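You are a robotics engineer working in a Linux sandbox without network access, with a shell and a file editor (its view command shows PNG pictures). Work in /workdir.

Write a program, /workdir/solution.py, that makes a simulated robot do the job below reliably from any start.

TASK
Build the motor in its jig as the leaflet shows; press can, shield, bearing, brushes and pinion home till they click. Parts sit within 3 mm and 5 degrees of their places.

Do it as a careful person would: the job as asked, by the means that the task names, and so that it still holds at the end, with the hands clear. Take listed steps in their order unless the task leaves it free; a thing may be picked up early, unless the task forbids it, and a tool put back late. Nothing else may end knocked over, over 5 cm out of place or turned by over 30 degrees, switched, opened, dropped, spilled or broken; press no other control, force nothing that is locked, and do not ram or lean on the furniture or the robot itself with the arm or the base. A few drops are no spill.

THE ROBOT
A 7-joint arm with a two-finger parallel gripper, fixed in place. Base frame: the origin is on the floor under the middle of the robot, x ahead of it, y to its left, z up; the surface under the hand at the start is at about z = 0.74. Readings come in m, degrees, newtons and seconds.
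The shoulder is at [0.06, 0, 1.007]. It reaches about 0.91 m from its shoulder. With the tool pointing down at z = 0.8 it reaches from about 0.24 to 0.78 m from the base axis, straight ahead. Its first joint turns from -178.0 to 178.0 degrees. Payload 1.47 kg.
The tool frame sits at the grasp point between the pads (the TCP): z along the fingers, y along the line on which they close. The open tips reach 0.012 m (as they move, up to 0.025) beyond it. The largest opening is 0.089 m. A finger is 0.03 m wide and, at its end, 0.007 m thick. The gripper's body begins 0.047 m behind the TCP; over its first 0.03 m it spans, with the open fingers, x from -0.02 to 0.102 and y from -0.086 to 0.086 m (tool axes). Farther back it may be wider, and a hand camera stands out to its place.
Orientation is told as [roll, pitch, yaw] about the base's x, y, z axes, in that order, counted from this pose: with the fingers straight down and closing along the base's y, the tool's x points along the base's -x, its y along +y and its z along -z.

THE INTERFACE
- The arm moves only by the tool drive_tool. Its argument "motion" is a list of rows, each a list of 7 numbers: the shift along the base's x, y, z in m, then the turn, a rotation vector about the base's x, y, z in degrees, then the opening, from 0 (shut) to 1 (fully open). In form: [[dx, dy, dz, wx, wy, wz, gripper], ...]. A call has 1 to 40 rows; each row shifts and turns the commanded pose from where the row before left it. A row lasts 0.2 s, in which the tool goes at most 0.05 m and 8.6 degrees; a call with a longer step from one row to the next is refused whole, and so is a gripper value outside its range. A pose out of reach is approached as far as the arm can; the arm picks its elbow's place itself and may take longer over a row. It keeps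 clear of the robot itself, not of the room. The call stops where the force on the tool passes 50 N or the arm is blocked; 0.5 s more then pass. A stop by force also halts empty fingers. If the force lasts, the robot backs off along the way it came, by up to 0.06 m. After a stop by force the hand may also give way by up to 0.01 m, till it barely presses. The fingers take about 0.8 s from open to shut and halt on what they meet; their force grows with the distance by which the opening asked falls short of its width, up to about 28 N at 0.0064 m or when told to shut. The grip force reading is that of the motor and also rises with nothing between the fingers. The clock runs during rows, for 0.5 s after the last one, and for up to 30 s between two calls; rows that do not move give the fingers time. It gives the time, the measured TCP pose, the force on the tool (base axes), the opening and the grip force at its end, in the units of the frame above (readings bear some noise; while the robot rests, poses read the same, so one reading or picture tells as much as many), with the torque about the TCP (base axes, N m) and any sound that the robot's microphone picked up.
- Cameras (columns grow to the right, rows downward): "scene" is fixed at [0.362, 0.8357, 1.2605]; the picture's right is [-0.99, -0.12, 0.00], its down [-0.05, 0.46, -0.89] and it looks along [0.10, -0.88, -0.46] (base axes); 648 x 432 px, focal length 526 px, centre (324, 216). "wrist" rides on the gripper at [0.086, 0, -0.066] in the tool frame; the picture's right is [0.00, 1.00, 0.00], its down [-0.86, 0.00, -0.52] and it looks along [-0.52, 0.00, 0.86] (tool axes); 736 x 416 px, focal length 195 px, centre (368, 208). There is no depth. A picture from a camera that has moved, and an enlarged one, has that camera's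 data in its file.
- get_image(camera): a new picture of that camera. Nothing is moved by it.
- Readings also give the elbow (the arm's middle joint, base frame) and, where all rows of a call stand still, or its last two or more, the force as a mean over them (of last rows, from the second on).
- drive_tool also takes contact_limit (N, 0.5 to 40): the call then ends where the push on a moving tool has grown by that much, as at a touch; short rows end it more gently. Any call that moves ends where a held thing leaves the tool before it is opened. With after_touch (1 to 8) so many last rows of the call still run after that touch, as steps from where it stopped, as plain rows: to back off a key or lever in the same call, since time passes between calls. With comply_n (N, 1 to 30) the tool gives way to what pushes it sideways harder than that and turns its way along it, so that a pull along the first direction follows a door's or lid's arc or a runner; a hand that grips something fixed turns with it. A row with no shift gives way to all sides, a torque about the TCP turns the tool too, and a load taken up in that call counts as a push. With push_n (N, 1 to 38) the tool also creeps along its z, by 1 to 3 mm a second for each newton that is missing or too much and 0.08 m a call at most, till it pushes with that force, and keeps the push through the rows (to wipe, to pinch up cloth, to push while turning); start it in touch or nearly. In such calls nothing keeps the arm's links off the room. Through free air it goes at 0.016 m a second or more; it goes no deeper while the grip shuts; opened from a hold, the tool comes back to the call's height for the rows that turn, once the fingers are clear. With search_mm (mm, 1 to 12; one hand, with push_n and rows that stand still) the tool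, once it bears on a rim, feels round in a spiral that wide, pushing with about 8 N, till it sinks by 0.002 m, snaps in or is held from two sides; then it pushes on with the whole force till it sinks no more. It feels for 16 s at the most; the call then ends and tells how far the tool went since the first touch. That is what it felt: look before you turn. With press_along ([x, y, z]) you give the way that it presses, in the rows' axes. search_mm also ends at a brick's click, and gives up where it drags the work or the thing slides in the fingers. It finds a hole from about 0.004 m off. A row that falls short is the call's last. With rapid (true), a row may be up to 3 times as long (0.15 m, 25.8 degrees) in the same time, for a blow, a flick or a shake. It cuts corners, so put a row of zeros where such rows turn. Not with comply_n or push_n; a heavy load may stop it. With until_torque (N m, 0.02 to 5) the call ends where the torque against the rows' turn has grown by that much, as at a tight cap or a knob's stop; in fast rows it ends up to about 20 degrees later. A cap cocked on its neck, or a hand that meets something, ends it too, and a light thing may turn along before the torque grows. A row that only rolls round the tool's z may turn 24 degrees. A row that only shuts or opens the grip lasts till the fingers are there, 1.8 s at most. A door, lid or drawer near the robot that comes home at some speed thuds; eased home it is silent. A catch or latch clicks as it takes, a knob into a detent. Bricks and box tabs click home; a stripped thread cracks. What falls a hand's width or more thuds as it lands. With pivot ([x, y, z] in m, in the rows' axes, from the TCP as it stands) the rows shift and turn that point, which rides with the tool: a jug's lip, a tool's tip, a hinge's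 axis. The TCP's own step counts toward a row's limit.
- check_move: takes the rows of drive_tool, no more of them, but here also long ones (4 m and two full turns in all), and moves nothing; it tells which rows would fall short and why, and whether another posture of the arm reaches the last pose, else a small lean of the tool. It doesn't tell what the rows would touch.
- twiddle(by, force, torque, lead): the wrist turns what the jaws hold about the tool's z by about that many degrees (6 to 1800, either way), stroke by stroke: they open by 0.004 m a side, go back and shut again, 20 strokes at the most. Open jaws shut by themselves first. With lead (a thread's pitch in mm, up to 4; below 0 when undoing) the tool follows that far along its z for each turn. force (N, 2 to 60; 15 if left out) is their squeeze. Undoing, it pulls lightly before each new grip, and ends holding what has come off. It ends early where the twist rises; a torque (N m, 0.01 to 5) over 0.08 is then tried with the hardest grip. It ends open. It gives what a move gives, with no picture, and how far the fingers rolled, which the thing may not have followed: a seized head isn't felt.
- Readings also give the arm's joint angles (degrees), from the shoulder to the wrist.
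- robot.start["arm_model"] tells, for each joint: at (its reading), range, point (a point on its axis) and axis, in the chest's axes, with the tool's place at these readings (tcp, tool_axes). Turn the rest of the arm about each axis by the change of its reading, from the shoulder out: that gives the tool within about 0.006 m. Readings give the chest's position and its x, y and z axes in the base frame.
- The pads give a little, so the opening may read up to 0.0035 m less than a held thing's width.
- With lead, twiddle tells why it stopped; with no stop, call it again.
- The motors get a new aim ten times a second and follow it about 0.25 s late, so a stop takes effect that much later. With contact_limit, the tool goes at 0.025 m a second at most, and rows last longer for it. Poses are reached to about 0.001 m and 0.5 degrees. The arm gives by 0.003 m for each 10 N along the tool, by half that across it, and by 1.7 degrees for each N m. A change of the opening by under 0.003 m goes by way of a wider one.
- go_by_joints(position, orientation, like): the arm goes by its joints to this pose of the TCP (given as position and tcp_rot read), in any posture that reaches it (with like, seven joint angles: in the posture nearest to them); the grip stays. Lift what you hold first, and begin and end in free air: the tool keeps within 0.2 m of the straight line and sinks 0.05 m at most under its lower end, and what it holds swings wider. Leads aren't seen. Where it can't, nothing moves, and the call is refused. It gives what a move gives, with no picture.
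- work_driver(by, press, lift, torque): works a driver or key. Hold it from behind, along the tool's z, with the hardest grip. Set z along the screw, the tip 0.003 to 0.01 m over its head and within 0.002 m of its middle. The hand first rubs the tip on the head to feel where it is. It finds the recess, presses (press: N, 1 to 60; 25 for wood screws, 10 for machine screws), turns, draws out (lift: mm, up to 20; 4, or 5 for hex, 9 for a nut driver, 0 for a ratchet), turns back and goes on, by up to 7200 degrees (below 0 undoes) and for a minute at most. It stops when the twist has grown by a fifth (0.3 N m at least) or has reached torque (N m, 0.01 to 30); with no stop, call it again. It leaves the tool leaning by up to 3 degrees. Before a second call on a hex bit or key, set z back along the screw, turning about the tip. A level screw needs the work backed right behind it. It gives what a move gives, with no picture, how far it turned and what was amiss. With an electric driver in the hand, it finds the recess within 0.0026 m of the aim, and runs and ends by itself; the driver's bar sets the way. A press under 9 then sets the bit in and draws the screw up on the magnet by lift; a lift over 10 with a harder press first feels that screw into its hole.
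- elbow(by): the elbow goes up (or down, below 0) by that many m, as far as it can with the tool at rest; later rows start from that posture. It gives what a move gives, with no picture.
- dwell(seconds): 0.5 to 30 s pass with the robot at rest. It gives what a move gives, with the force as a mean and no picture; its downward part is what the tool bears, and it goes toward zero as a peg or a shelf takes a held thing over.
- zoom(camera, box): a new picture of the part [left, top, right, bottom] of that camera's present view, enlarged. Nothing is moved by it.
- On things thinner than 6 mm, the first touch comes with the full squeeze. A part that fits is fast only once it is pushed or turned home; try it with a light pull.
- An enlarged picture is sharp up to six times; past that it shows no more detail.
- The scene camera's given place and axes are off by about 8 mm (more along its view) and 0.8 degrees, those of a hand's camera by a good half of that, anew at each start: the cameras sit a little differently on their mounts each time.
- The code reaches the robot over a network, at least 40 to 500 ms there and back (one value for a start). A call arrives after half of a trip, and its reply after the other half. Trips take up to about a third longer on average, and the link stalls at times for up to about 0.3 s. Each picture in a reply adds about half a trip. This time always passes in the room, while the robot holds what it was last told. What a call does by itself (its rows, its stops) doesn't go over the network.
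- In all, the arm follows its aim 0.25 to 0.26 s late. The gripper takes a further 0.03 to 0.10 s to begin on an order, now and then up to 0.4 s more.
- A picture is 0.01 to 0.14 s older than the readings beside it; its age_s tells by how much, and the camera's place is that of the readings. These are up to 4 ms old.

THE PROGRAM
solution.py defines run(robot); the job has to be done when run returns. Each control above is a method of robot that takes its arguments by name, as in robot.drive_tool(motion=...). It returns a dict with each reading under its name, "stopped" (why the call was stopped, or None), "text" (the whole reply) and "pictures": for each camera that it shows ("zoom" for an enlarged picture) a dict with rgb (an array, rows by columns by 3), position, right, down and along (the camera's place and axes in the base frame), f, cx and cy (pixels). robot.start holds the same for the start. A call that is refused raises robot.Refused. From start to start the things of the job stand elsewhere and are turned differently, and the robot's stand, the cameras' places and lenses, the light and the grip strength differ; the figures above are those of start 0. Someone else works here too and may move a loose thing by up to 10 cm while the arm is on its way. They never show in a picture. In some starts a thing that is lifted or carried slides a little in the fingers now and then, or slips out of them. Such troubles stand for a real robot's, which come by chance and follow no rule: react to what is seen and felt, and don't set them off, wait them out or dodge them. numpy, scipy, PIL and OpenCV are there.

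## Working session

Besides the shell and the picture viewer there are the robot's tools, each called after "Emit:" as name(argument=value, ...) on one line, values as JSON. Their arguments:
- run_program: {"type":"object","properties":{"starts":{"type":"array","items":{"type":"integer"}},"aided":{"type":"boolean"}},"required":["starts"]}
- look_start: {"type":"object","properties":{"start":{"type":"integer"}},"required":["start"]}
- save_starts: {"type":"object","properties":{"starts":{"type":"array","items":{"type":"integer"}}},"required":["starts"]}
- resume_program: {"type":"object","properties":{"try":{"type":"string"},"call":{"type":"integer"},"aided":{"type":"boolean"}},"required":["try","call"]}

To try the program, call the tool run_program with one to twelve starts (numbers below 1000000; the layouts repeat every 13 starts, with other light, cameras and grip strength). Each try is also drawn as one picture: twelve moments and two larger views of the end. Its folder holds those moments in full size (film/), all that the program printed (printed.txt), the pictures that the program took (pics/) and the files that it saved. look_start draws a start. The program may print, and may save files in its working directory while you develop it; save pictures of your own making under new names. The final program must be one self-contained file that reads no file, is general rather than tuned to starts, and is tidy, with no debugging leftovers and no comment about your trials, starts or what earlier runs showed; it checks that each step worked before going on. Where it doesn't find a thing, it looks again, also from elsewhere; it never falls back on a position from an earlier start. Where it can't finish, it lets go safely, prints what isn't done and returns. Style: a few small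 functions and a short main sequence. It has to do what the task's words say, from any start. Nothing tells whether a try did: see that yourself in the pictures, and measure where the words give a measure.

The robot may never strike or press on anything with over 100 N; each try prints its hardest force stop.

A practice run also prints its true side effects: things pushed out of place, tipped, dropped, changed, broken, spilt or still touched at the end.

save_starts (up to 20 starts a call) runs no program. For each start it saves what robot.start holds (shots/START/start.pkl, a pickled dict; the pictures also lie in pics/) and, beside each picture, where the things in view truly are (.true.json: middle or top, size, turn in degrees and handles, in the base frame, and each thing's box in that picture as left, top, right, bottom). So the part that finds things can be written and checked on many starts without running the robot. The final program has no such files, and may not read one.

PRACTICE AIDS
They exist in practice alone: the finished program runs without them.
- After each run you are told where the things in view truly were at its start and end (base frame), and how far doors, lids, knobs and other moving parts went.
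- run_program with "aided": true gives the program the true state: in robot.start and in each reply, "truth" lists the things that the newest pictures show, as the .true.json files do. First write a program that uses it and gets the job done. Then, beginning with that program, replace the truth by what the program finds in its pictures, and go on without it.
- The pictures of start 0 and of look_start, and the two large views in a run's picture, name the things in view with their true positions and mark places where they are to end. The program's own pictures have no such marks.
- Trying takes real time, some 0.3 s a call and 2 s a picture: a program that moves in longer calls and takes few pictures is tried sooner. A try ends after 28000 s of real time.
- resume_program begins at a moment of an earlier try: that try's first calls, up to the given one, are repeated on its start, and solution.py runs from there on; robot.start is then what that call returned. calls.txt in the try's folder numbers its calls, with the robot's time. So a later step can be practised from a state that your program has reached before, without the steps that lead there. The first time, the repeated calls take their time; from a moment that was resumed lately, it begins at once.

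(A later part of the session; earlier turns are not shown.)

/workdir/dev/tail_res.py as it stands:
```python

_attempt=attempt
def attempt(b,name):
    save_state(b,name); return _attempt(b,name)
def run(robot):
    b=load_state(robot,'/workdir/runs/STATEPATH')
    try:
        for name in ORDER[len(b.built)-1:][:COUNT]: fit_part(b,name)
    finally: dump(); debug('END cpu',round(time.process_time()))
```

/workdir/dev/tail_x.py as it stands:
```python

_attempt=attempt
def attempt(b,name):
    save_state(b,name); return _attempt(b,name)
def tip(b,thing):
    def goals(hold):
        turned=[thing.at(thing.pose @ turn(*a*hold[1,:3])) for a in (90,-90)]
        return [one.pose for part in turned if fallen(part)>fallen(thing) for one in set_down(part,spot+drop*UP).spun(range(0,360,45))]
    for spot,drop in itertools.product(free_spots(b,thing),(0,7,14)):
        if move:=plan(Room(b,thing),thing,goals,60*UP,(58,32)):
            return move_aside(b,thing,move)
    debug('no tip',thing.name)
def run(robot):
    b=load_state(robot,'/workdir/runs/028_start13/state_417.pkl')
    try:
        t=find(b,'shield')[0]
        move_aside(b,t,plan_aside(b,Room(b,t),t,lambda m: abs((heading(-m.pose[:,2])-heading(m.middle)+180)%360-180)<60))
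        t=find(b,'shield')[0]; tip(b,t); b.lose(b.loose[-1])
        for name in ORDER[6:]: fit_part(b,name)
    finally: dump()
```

Emit:
run_program(starts=[27,28,29,30,31,33,34,35,36,37,38,45])

```text
start 27: the program ran to its end; ended at 498 s after 259 calls; force stops 0; side effects: none; picture: runs/030_start27/film.png
truly, at the start (base frame, m): brush end cap middle [0.457, 0.281, 0.76], turned -123.0 degrees; wound armature middle [0.662, 0.245, 0.759], turned -165.0 degrees; brass spacer middle [0.506, -0.155, 0.745], turned 3.0 degrees; motor can middle [0.425, 0.067, 0.77], turned 136.0 degrees; front shield middle [0.675, 0.088, 0.749], turned -140.0 degrees; front bearing middle [0.381, 0.174, 0.745], turned -145.0 degrees; brush cartridge middle [0.607, 0.007, 0.747], turned 13.0 degrees; brush cartridge middle [0.586, -0.087, 0.747], turned -2.0 degrees; motor pinion middle [0.547, 0.045, 0.748], turned 100.0 degrees
truly, at the end (base frame, m): brush end cap middle [0.54, 0.15, 0.78], turned 90.0 degrees; wound armature middle [0.54, 0.15, 0.827], turned -172.0 degrees; motor can middle [0.54, 0.15, 0.824], turned -90.0 degrees; front shield middle [0.54, 0.15, 0.859], turned -90.0 degrees; front bearing middle [0.54, 0.15, 0.868], turned -39.0 degrees; brush cartridge middle [0.54, 0.18, 0.783], turned -180.0 degrees; brush cartridge middle [0.54, 0.119, 0.783], turned 0.0 degrees; motor pinion middle [0.54, 0.15, 0.886], turned 60.0 degrees; armature stand middle [0.54, 0.385, 0.756], turned -90.0 degrees; leaflet middle [0.899, 0.017, 0.873], turned -86.0 degrees
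the armature is no longer where it was

start 28: the program ran to its end; ended at 521 s after 253 calls; force stops 0; side effects: none; picture: runs/030_start28/film.png
truly, at the start (base frame, m): brush end cap middle [0.692, -0.01, 0.76], turned -114.0 degrees; wound armature middle [0.487, 0.035, 0.759], turned 6.0 degrees; brass spacer middle [0.532, 0.259, 0.745], turned 142.0 degrees; motor can middle [0.74, 0.126, 0.77], turned -125.0 degrees; front shield middle [0.73, 0.261, 0.749], turned -64.0 degrees; front bearing middle [0.466, -0.069, 0.745], turned 83.0 degrees; brush cartridge middle [0.62, 0.051, 0.747], turned -10.0 degrees; brush cartridge middle [0.616, -0.052, 0.747], turned -23.0 degrees; motor pinion middle [0.605, -0.002, 0.748], turned 84.0 degrees; armature stand middle [0.59, 0.385, 0.756], turned -90.0 degrees
truly, at the end (base frame, m): brush end cap middle [0.59, 0.15, 0.78], turned 90.0 degrees; wound armature middle [0.59, 0.15, 0.827], turned -136.0 degrees; motor can middle [0.59, 0.15, 0.824], turned -90.0 degrees; front shield middle [0.59, 0.15, 0.859], turned 0.0 degrees; front bearing middle [0.59, 0.15, 0.868], turned -173.0 degrees; brush cartridge middle [0.59, 0.18, 0.783], turned -180.0 degrees; brush cartridge middle [0.59, 0.119, 0.783], turned 0.0 degrees; motor pinion middle [0.59, 0.15, 0.886], turned 121.0 degrees; armature stand middle [0.59, 0.385, 0.756], turned -90.0 degrees; leaflet middle [0.908, 0.128, 0.873], turned -92.0 degrees

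start 29: the program ran to its end; ended at 560 s after 268 calls; force stops 0; side effects: none; picture: runs/030_start29/film.png
truly, at the start (base frame, m): brush end cap middle [0.548, 0.268, 0.76], turned -108.0 degrees; wound armature middle [0.675, 0.189, 0.759], turned -25.0 degrees; brass spacer middle [0.498, 0.168, 0.745], turned 175.0 degrees; motor can middle [0.738, 0.363, 0.77], turned -126.0 degrees; front shield middle [0.573, -0.111, 0.749], turned -63.0 degrees; front bearing middle [0.709, 0.042, 0.745], turned -167.0 degrees; brush cartridge middle [0.437, 0.063, 0.747], turned -8.0 degrees; brush cartridge middle [0.585, -0.005, 0.747], turned 6.0 degrees; motor pinion middle [0.652, 0.026, 0.748], turned -144.0 degrees
truly, at the end (base frame, m): brush end cap middle [0.59, 0.15, 0.78], turned -90.0 degrees; wound armature middle [0.59, 0.151, 0.827], turned -102.0 degrees; motor can middle [0.59, 0.15, 0.824], turned -96.0 degrees; front shield middle [0.59, 0.15, 0.859], turned 0.0 degrees; front bearing middle [0.59, 0.15, 0.868], turned -62.0 degrees; brush cartridge middle [0.59, 0.12, 0.783], turned 0.0 degrees; brush cartridge middle [0.59, 0.181, 0.783], turned -180.0 degrees; motor pinion middle [0.59, 0.151, 0.886], turned -118.0 degrees; armature stand middle [0.59, 0.385, 0.756], turned -90.0 degrees; leaflet middle [0.889, 0.023, 0.873], turned -101.0 degrees
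the armature is no longer where it was

start 30: the program ran to its end; ended at 507 s after 250 calls; force stops 0; side effects: none; picture: runs/030_start30/film.png
truly, at the start (base frame, m): brush end cap middle [0.396, 0.269, 0.76], turned -69.0 degrees; wound armature middle [0.412, 0.14, 0.759], turned -166.0 degrees; brass spacer middle [0.584, 0.2, 0.745], turned -120.0 degrees; motor can middle [0.653, 0.226, 0.77], turned 174.0 degrees; front shield middle [0.524, -0.222, 0.749], turned 114.0 degrees; front bearing middle [0.494, 0.201, 0.745], turned -7.0 degrees; brush cartridge middle [0.627, -0.051, 0.747], turned 14.0 degrees; brush cartridge middle [0.525, -0.072, 0.747], turned -11.0 degrees; motor pinion middle [0.737, 0.081, 0.748], turned 55.0 degrees; armature stand middle [0.54, 0.335, 0.756], turned -90.0 degrees
truly, at the end (base frame, m): brush end cap middle [0.54, 0.1, 0.78], turned -90.0 degrees; wound armature middle [0.54, 0.1, 0.827], turned -77.0 degrees; motor can middle [0.54, 0.1, 0.824], turned -90.0 degrees; front shield middle [0.54, 0.1, 0.859], turned -180.0 degrees; front bearing middle [0.54, 0.1, 0.868], turned -53.0 degrees; brush cartridge middle [0.54, 0.069, 0.783], turned 0.0 degrees; brush cartridge middle [0.54, 0.13, 0.783], turned -180.0 degrees; motor pinion middle [0.54, 0.1, 0.886], turned -88.0 degrees; armature stand middle [0.54, 0.335, 0.756], turned -90.0 degrees; leaflet middle [0.869, 0.223, 0.873], turned -89.0 degrees

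start 31: the program ran to its end; ended at 656 s after 310 calls; force stops 0; side effects: none; picture: runs/030_start31/film.png
truly, at the start (base frame, m): brush end cap middle [0.393, 0.149, 0.76], turned -163.0 degrees; wound armature middle [0.593, 0.162, 0.778], turned 87.0 degrees; brass spacer middle [0.633, -0.012, 0.745], turned -125.0 degrees; motor can middle [0.765, 0.144, 0.77], turned 72.0 degrees; front shield middle [0.679, -0.162, 0.749], turned 99.0 degrees; front bearing middle [0.502, -0.077, 0.745], turned -31.0 degrees; brush cartridge middle [0.662, 0.037, 0.747], turned 4.0 degrees; brush cartridge middle [0.418, 0.041, 0.747], turned -27.0 degrees; motor pinion middle [0.448, -0.1, 0.748], turned -23.0 degrees
truly, at the end (base frame, m): brush end cap middle [0.59, 0.15, 0.78], turned -90.0 degrees; wound armature middle [0.59, 0.15, 0.827], turned 94.0 degrees; motor can middle [0.59, 0.15, 0.824], turned -90.0 degrees; front shield middle [0.59, 0.15, 0.859], turned -180.0 degrees; front bearing middle [0.59, 0.15, 0.868], turned 73.0 degrees; brush cartridge middle [0.59, 0.119, 0.783], turned 0.0 degrees; brush cartridge middle [0.59, 0.18, 0.783], turned -180.0 degrees; motor pinion middle [0.59, 0.15, 0.886], turned 1.0 degrees; armature stand middle [0.59, 0.385, 0.756], turned -90.0 degrees; leaflet middle [0.968, 0.047, 0.873], turned -90.0 degrees

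start 33: the program ran to its end; ended at 525 s after 279 calls; force stops 0; side effects: none; picture: runs/030_start33/film.png
truly, at the start (base frame, m): brush end cap middle [0.443, 0.261, 0.76], turned -125.0 degrees; wound armature middle [0.59, 0.342, 0.759], turned -43.0 degrees; brass spacer middle [0.67, -0.012, 0.745], turned 16.0 degrees; motor can middle [0.735, 0.329, 0.77], turned 138.0 degrees; front shield middle [0.476, 0.152, 0.749], turned 74.0 degrees; front bearing middle [0.734, -0.083, 0.745], turned 144.0 degrees; brush cartridge middle [0.526, 0.061, 0.747], turned 32.0 degrees; brush cartridge middle [0.442, 0.05, 0.747], turned -30.0 degrees; motor pinion middle [0.682, 0.164, 0.748], turned 8.0 degrees
truly, at the end (base frame, m): brush end cap middle [0.59, 0.2, 0.78], turned 90.0 degrees; wound armature middle [0.59, 0.2, 0.827], turned -15.0 degrees; motor can middle [0.59, 0.2, 0.824], turned -89.0 degrees; front shield middle [0.59, 0.2, 0.859], turned 0.0 degrees; front bearing middle [0.59, 0.2, 0.868], turned -111.0 degrees; brush cartridge middle [0.59, 0.169, 0.783], turned 0.0 degrees; brush cartridge middle [0.59, 0.23, 0.783], turned 180.0 degrees; motor pinion middle [0.59, 0.2, 0.886], turned 62.0 degrees; armature stand middle [0.59, 0.435, 0.756], turned -90.0 degrees; leaflet middle [0.926, 0.159, 0.873], turned -92.0 degrees

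start 34: the program ran to its end; ended at 530 s after 299 calls; force stops 0; side effects: none; picture: runs/030_start34/film.png
truly, at the start (base frame, m): brush end cap middle [0.42, 0.236, 0.76], turned 106.0 degrees; wound armature middle [0.328, 0.356, 0.759], turned -49.0 degrees; brass spacer middle [0.647, 0.28, 0.745], turned -53.0 degrees; motor can middle [0.694, 0.141, 0.77], turned -99.0 degrees; front shield middle [0.628, -0.024, 0.749], turned -35.0 degrees; front bearing middle [0.455, 0.107, 0.745], turned -55.0 degrees; brush cartridge middle [0.381, 0.135, 0.747], turned -26.0 degrees; brush cartridge middle [0.554, 0.079, 0.747], turned -16.0 degrees; motor pinion middle [0.575, -0.102, 0.748], turned -170.0 degrees; armature stand middle [0.54, 0.435, 0.756], turned -90.0 degrees
truly, at the end (base frame, m): brush end cap middle [0.54, 0.2, 0.78], turned 90.0 degrees; wound armature middle [0.54, 0.2, 0.827], turned -42.0 degrees; motor can middle [0.54, 0.2, 0.824], turned -90.0 degrees; front shield middle [0.54, 0.2, 0.859], turned 0.0 degrees; front bearing middle [0.54, 0.2, 0.868], turned 54.0 degrees; brush cartridge middle [0.54, 0.23, 0.783], turned -180.0 degrees; brush cartridge middle [0.54, 0.169, 0.783], turned 0.0 degrees; motor pinion middle [0.54, 0.2, 0.886], turned -120.0 degrees; armature stand middle [0.54, 0.435, 0.756], turned -90.0 degrees; leaflet middle [0.878, 0.07, 0.873], turned -83.0 degrees
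the armature is no longer where it was

start 35: the program ran to its end; ended at 493 s after 278 calls; force stops 0; side effects: none; picture: runs/030_start35/film.png
truly, at the start (base frame, m): brush end cap middle [0.675, 0.322, 0.76], turned 169.0 degrees; wound armature middle [0.799, 0.411, 0.759], turned -81.0 degrees; brass spacer middle [0.579, -0.012, 0.745], turned 7.0 degrees; motor can middle [0.514, 0.263, 0.77], turned -172.0 degrees; front shield middle [0.806, 0.135, 0.749], turned -63.0 degrees; front bearing middle [0.417, 0.168, 0.745], turned -8.0 degrees; brush cartridge middle [0.723, 0.209, 0.747], turned 30.0 degrees; brush cartridge middle [0.498, 0.018, 0.747], turned 34.0 degrees; motor pinion middle [0.549, 0.162, 0.748], turned -26.0 degrees; armature stand middle [0.64, 0.435, 0.756], turned -90.0 degrees
truly, at the end (base frame, m): brush end cap middle [0.64, 0.2, 0.78], turned -89.0 degrees; wound armature middle [0.64, 0.2, 0.827], turned 0.0 degrees; motor can middle [0.64, 0.2, 0.824], turned -90.0 degrees; front shield middle [0.64, 0.2, 0.859], turned 0.0 degrees; front bearing middle [0.64, 0.2, 0.868], turned 97.0 degrees; brush cartridge middle [0.64, 0.23, 0.783], turned -179.0 degrees; brush cartridge middle [0.641, 0.169, 0.783], turned 1.0 degrees; motor pinion middle [0.64, 0.2, 0.886], turned 122.0 degrees; armature stand middle [0.64, 0.435, 0.756], turned -90.0 degrees; leaflet middle [0.99, 0.255, 0.873], turned -90.0 degrees

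start 36: the program ran to its end; ended at 555 s after 283 calls; force stops 0; side effects: none; picture: runs/030_start36/film.png
truly, at the start (base frame, m): brush end cap middle [0.423, 0.375, 0.76], turned -73.0 degrees; wound armature middle [0.66, 0.425, 0.759], turned 153.0 degrees; brass spacer middle [0.621, 0.14, 0.745], turned -177.0 degrees; motor can middle [0.675, 0.287, 0.77], turned -24.0 degrees; front shield middle [0.416, 0.217, 0.749], turned 10.0 degrees; front bearing middle [0.492, -0.003, 0.745], turned -7.0 degrees; brush cartridge middle [0.54, 0.16, 0.747], turned 3.0 degrees; brush cartridge middle [0.518, 0.088, 0.747], turned -8.0 degrees; motor pinion middle [0.678, 0.133, 0.748], turned -140.0 degrees; armature stand middle [0.54, 0.535, 0.756], turned -90.0 degrees
truly, at the end (base frame, m): brush end cap middle [0.54, 0.3, 0.78], turned 90.0 degrees; wound armature middle [0.54, 0.3, 0.827], turned 27.0 degrees; motor can middle [0.54, 0.3, 0.824], turned -90.0 degrees; front shield middle [0.54, 0.3, 0.859], turned 90.0 degrees; front bearing middle [0.54, 0.3, 0.868], turned 113.0 degrees; brush cartridge middle [0.54, 0.33, 0.783], turned -180.0 degrees; brush cartridge middle [0.54, 0.269, 0.783], turned 0.0 degrees; motor pinion middle [0.54, 0.3, 0.886], turned -89.0 degrees; armature stand middle [0.54, 0.535, 0.756], turned -90.0 degrees; leaflet middle [0.864, 0.36, 0.873], turned -82.0 degrees
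a move was stopped in row 10: the held thing left the tool; the commanded pose is now the measured one

start 37: the program ran to its end; ended at 447 s after 262 calls; force stops 0; side effects: none; picture: runs/030_start37/film.png
truly, at the start (base frame, m): brush end cap middle [0.406, 0.1, 0.76], turned 171.0 degrees; wound armature middle [0.685, 0.473, 0.759], turned -1.0 degrees; brass spacer middle [0.546, 0.447, 0.745], turned -148.0 degrees; motor can middle [0.685, 0.33, 0.77], turned 17.0 degrees; front shield middle [0.623, 0.1, 0.749], turned 81.0 degrees; front bearing middle [0.6, 0.002, 0.745], turned 12.0 degrees; brush cartridge middle [0.402, 0.296, 0.747], turned 45.0 degrees; brush cartridge middle [0.413, 0.182, 0.747], turned -41.0 degrees; motor pinion middle [0.47, 0.232, 0.748], turned 100.0 degrees
truly, at the end (base frame, m): brush end cap middle [0.54, 0.3, 0.78], turned 90.0 degrees; wound armature middle [0.54, 0.3, 0.827], turned -120.0 degrees; motor can middle [0.54, 0.3, 0.824], turned -90.0 degrees; front shield middle [0.54, 0.3, 0.859], turned 90.0 degrees; front bearing middle [0.54, 0.3, 0.868], turned 132.0 degrees; brush cartridge middle [0.54, 0.269, 0.783], turned 0.0 degrees; brush cartridge middle [0.54, 0.331, 0.783], turned -180.0 degrees; motor pinion middle [0.54, 0.3, 0.886], turned 122.0 degrees; armature stand middle [0.54, 0.535, 0.756], turned -90.0 degrees; leaflet middle [0.858, 0.316, 0.873], turned -97.0 degrees
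the cap is no longer where it was

start 38: the program ran to its end; ended at 656 s after 334 calls; force stops 0; side effects: none; picture: runs/030_start38/film.png
truly, at the start (base frame, m): brush end cap middle [0.462, 0.334, 0.76], turned -98.0 degrees; wound armature middle [0.652, 0.25, 0.759], turned 93.0 degrees; brass spacer middle [0.669, 0.089, 0.745], turned -69.0 degrees; motor can middle [0.712, 0.387, 0.77], turned 140.0 degrees; front shield middle [0.71, 0.165, 0.749], turned -116.0 degrees; front bearing middle [0.277, 0.131, 0.745], turned -58.0 degrees; brush cartridge middle [0.505, 0.063, 0.747], turned -20.0 degrees; brush cartridge middle [0.48, -0.013, 0.747], turned 0.0 degrees; motor pinion middle [0.549, 0.089, 0.748], turned 24.0 degrees; armature stand middle [0.54, 0.435, 0.756], turned -90.0 degrees
truly, at the end (base frame, m): brush end cap middle [0.54, 0.2, 0.78], turned -90.0 degrees; wound armature middle [0.54, 0.2, 0.827], turned 79.0 degrees; motor can middle [0.54, 0.2, 0.824], turned -90.0 degrees; front shield middle [0.54, 0.2, 0.859], turned 90.0 degrees; front bearing middle [0.54, 0.2, 0.868], turned 48.0 degrees; brush cartridge middle [0.54, 0.23, 0.783], turned -180.0 degrees; brush cartridge middle [0.54, 0.169, 0.783], turned 0.0 degrees; motor pinion middle [0.54, 0.2, 0.886], turned 92.0 degrees; armature stand middle [0.54, 0.435, 0.756], turned -90.0 degrees; leaflet middle [0.887, 0.237, 0.873], turned -88.0 degrees
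a move was stopped in row 14: the held thing left the tool; the commanded pose is now the measured one
a move was stopped in row 7: the held thing left the tool; the commanded pose is now the measured one
the brush is no longer where it was

start 45: the program ran to its end; ended at 582 s after 313 calls; force stops 0; side effects: none; picture: runs/030_start45/film.png
truly, at the start (base frame, m): brush end cap middle [0.649, 0.271, 0.76], turned -86.0 degrees; wound armature middle [0.674, 0.591, 0.759], turned -162.0 degrees; brass spacer middle [0.419, 0.284, 0.745], turned 50.0 degrees; motor can middle [0.596, 0.414, 0.77], turned -122.0 degrees; front shield middle [0.402, 0.104, 0.749], turned -138.0 degrees; front bearing middle [0.438, 0.332, 0.745], turned 103.0 degrees; brush cartridge middle [0.51, 0.19, 0.747], turned -7.0 degrees; brush cartridge middle [0.511, 0.066, 0.747], turned 4.0 degrees; motor pinion middle [0.388, 0.346, 0.748], turned 157.0 degrees
truly, at the end (base frame, m): brush end cap middle [0.54, 0.3, 0.78], turned -90.0 degrees; wound armature middle [0.54, 0.3, 0.827], turned -105.0 degrees; motor can middle [0.54, 0.3, 0.824], turned -90.0 degrees; front shield middle [0.54, 0.3, 0.859], turned 179.0 degrees; front bearing middle [0.54, 0.3, 0.868], turned -164.0 degrees; brush cartridge middle [0.54, 0.331, 0.783], turned 180.0 degrees; brush cartridge middle [0.54, 0.27, 0.783], turned 0.0 degrees; motor pinion middle [0.54, 0.3, 0.886], turned -148.0 degrees; armature stand middle [0.54, 0.535, 0.756], turned -90.0 degrees; leaflet middle [0.875, 0.2, 0.873], turned -95.0 degrees
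the shield is no longer where it was
a move was stopped in row 12: the held thing left the tool; the commanded pose is now the measured one
```

```bash
cd /workdir; cp solution.py dev/solution_030.py; python3 dev/summ.py 030 | cut -c1-700; grep -A14 "STATE can" runs/030_start29/log.txt | cut -c1-170
```

```text
030_start27 | cap@49 p1.1 | armature@70 !!the armature is no longer where it was [661, 252, 827] | armature@77 t45 p-0.3 | brush@100 *snap p1.0 | brush@119 *snap p-0.7 | can@142 p1.8 *snap T-0.2 | spacer@170 t15 p-0.0 | shield@191 p2.2 *snap+pop T-0.1 | bearing@218 *snap p0.5 | pinion@237 *snap p0.0 END cpu 27

030_start28 | cap@50 p5.5 T-0.3 | armature@79 t45 p-0.6 | brush@98 *snap p0.1 | brush@118 *snap p-0.9 | can@137 *snap p0.0 | spacer@164 t15 p-0.5 | shield@183 t15 *snap p-0.5 | bearing@206 *snap p-0.3 | pinion@229 *snap p0.0 END cpu 25

030_start29 | cap@49 p-0.2 | armature@75 MOVE:armature !!the armature is no longer where it was [674, 188, 822] | armature@84 t45 p0.1 | brush@109 *snap p1.1 | brush@128 *snap p-1.7 | can@152 t15 *snap p-0.3 | spacer@177 t15 p24.4 *pop F-1.8 | shield@202 *snap p-0.4 | bearing@225 *snap p-0.1 | pinion@245 *snap p0.2 END cpu 31

030_start30 | cap@49 p0.1 | armature@74 t45 p17.2 F1.4 | brush@96 *snap p0.6 | brush@121 *snap p-0.2 | can@142 *snap p-0.1 | spacer@166 t15 p-0.4 | shield@185 *snap+pop p0.1 | bearing@208 *snap p-1.0 | pinion@231 *snap p-0.6 END cpu 25

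030_start31 | cap@60 MOVE:armature | cap@77 p0.2 | armature@101 MOVE:armature | armature@119 t40 p1.0 | brush@143 *snap p0.8 | brush@166 *snap p-1.0 | can@190 t15 p1.4 *snap T-0.1 | spacer@214 t15 p-0.1 | shield@236 p2.8 *snap+pop T-0.1 | bearing@266 *snap p-0.3 | pinion@284 *snap p0.5 END cpu 54

030_start33 | cap@49 p6.3 T-0.2 | armature@82 t45 p-0.3 | brush@105 *snap p0.8 | brush@129 *snap p-0.8 | can@153 t15 *snap p0.6 | spacer@181 t15 p0.2 | shield@201 p0.8 *snap+pop T-0.5 | bearing@235 *snap p-0.1 | pinion@257 *snap p0.1 END cpu 26

030_start34 | cap@48 p5.4 T0.1 | armature@81 MOVE:armature | armature@98 !!the armature is no longer where it was [359, 296, 827] | armature@106 t45 p0.2 | brush@125 *snap p0.6 | brush@151 p1.2 *snap T-1.3 | can@181 *snap p-0.1 | spacer@205 t15 p-0.4 | shield@224 *snap p-0.3 | bearing@248 *pop p5.0 *snap T0.0 | pinion@276 *snap p-0.5 END cpu 29

030_start35 | cap@50 p6.3 T-0.1 | armature@84 t45 p-0.2 | brush@107 *snap p1.0 | brush@126 *snap p-0.9 | can@148 p1.0 *snap T-0.5 | spacer@179 t15 p-0.4 | shield@196 t15 p1.9 *snap+pop T-0.4 | bearing@226 *snap p-0.4 | pinion@252 *snap p-0.5 END cpu 23

030_start36 | cap@51 p-0.3 | armature@75 MOVE:armature t15 | armature@94 t40 !!a move was stopped in row 10: the held thing left the tool; the comman[479, 422, 883] | armature@111 t45 p-0.3 | brush@131 *snap p0.3 | brush@152 *snap p-1.4 | can@175 *snap p-0.5 | spacer@198 t15 p-0.6 | shield@219 *snap p-0.7 | bearing@239 *snap+pop p-0.8 | pinion@258 *snap p0.6 END cpu 31

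030_start37 | cap@48 !!the cap is no longer where it was [408, 100, 829] | cap@57 p-0.0 | armature@80 t40 p-0.3 | brush@105 *snap p-0.2 | brush@126 *snap p-1.4 | can@150 *snap p-0.3 | spacer@173 t15 p-0.8 | shield@195 *snap p-0.3 | bearing@220 *snap p-0.6 | pinion@240 *snap p0.3 END cpu 24

030_start38 | cap@49 p0.4 | armature@76 MOVE:armature !!a move was stopped in row 14: the held thing left the tool; the comman[463, 312, 851] | armature@96 MOVE:armature t15 | armature@114 t40 slid[0.6, 0.3, -3.4, -0.3, -0.2, 0.0] p-2.9 !!a move was stopped in row 7: the held thing left the tool; the command[543, 232, 868] | armature@138 seat?0.64 T-0.7 | brush@150 !!the brush is no longer where it was [480, -32, 803] | brush@159 p-11.7 *snap F1.6 | brush@185 *snap p-0.3 | can@214 t15 *snap p0.3 | spacer@240 t15 p-0.2 | shield@260 *snap p0.1 | bearing@281 *pop p5.0 *snap T0.0 | pinion@311 *snap p0.2 END cpu 44

030_start45 | cap@48 p6.2 T-0.4 | armature@73 MOVE:armature t31 | armature@89 t45 p-0.1 | brush@113 *snap p1.8 | brush@137 *snap p-0.6 | can@159 slid[-0.1, -0.4, -3.8, 0.1, 0.2, -0.0] *snap p-0.1 | spacer@183 t15 p-0.1 | shield@206 !!the shield is no longer where it was [401, 102, 805] | shield@215 *thud !!a move was stopped in row 12: the held thing left the tool; the comman[467, 249, 912] | shield@235 p1.9 *snap+pop T-0.3 | bearing@265 *snap p0.2 | pinion@289 *snap p0.5 END cpu 33

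STATE can 152 t 299.1 cpu 23
confirm can 0.74 [-0.04 -0.18 -0.07 -0.02 -0.02  0.01]
study can 161 180 25.6
confirm can 0.76 [ 0.07 -0.07 -0.04 -0.01  0.01  0.5 ]
confirm can 0.77 [-0.47  0.26  0.05  0.02 -0.01 -0.27]
grip can 56.7 tilt 15 [ 0.88 -0.1   0.1  -0.21 -0.01 -0.02]
sight can 0.65 [-0.24  0.   -0.15  0.    0.11 -0.01] 0.65 [-0.34 -0.07 -0.24 -0.02  0.15 -0.03]
hover [-0.24 -0.4   0.41 -0.05 -0.06  0.05]
   [175] STOP stopped in row 18: the force on the tool changed by as much as was asked; the commanded pose now lies on the row's line, as far along as the tool got
   [175] HEARD snap
push 8 False [-0.04 -0.7  -0.29  0.02  0.01 -0.03] [1.0, 0.1, -2.9]
STATE spacer 177 t 364.4 cpu 26
confirm spacer 0.88 [-0.95 -0.32  0.04  0.    0.01 -0.  ]
grip spacer 13.4 tilt 15 [-0.73 -0.52  0.93 -0.1   0.16 -0.05]
sight spacer 0.75 [ 0.17 -0.23 -0.65  0.29 -0.64 -0.  ] 0.75 [ 0.33 -0.2  -0.45  0.35 -0.89 -0.01]
```

```bash
cd /workdir && ls && cat build.sh res.sh && wc -l src/*.py
```

```text
build.sh
dev
exp.py
lib0.py
lib1.py
pics
res.sh
runs
shots
solution.py
src
start0
#!/bin/sh
cd /workdir; cat src/[1-9]_*.py "$@" > solution.py
#!/bin/sh
# res.sh RUN N COUNT : build a program that resumes from runs/RUN/state_N.pkl and fits COUNT parts
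cd /workdir; sed "s#STATEPATH#$1/state_$2.pkl#; s#COUNT#$3#" dev/tail_res.py > dev/tail_x.py; ./build.sh dev/head.py dev/tail_x.py
  287 src/1_geom.py
  199 src/2_vision.py
  155 src/3_arm.py
  235 src/4_survey.py
  130 src/5_plan.py
  197 src/6_steps.py
  198 src/7_build.py
   12 src/9_run.py
 1413 total
dev/ed.py: sub(path,a,b), between(path,a,b,new) edit helpers
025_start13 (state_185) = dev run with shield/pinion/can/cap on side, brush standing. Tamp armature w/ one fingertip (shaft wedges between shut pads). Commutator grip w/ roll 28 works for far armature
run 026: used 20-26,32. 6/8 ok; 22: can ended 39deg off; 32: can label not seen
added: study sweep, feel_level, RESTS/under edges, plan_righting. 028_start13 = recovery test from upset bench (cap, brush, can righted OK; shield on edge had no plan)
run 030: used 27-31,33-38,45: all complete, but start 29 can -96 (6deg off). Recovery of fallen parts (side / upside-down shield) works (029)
```

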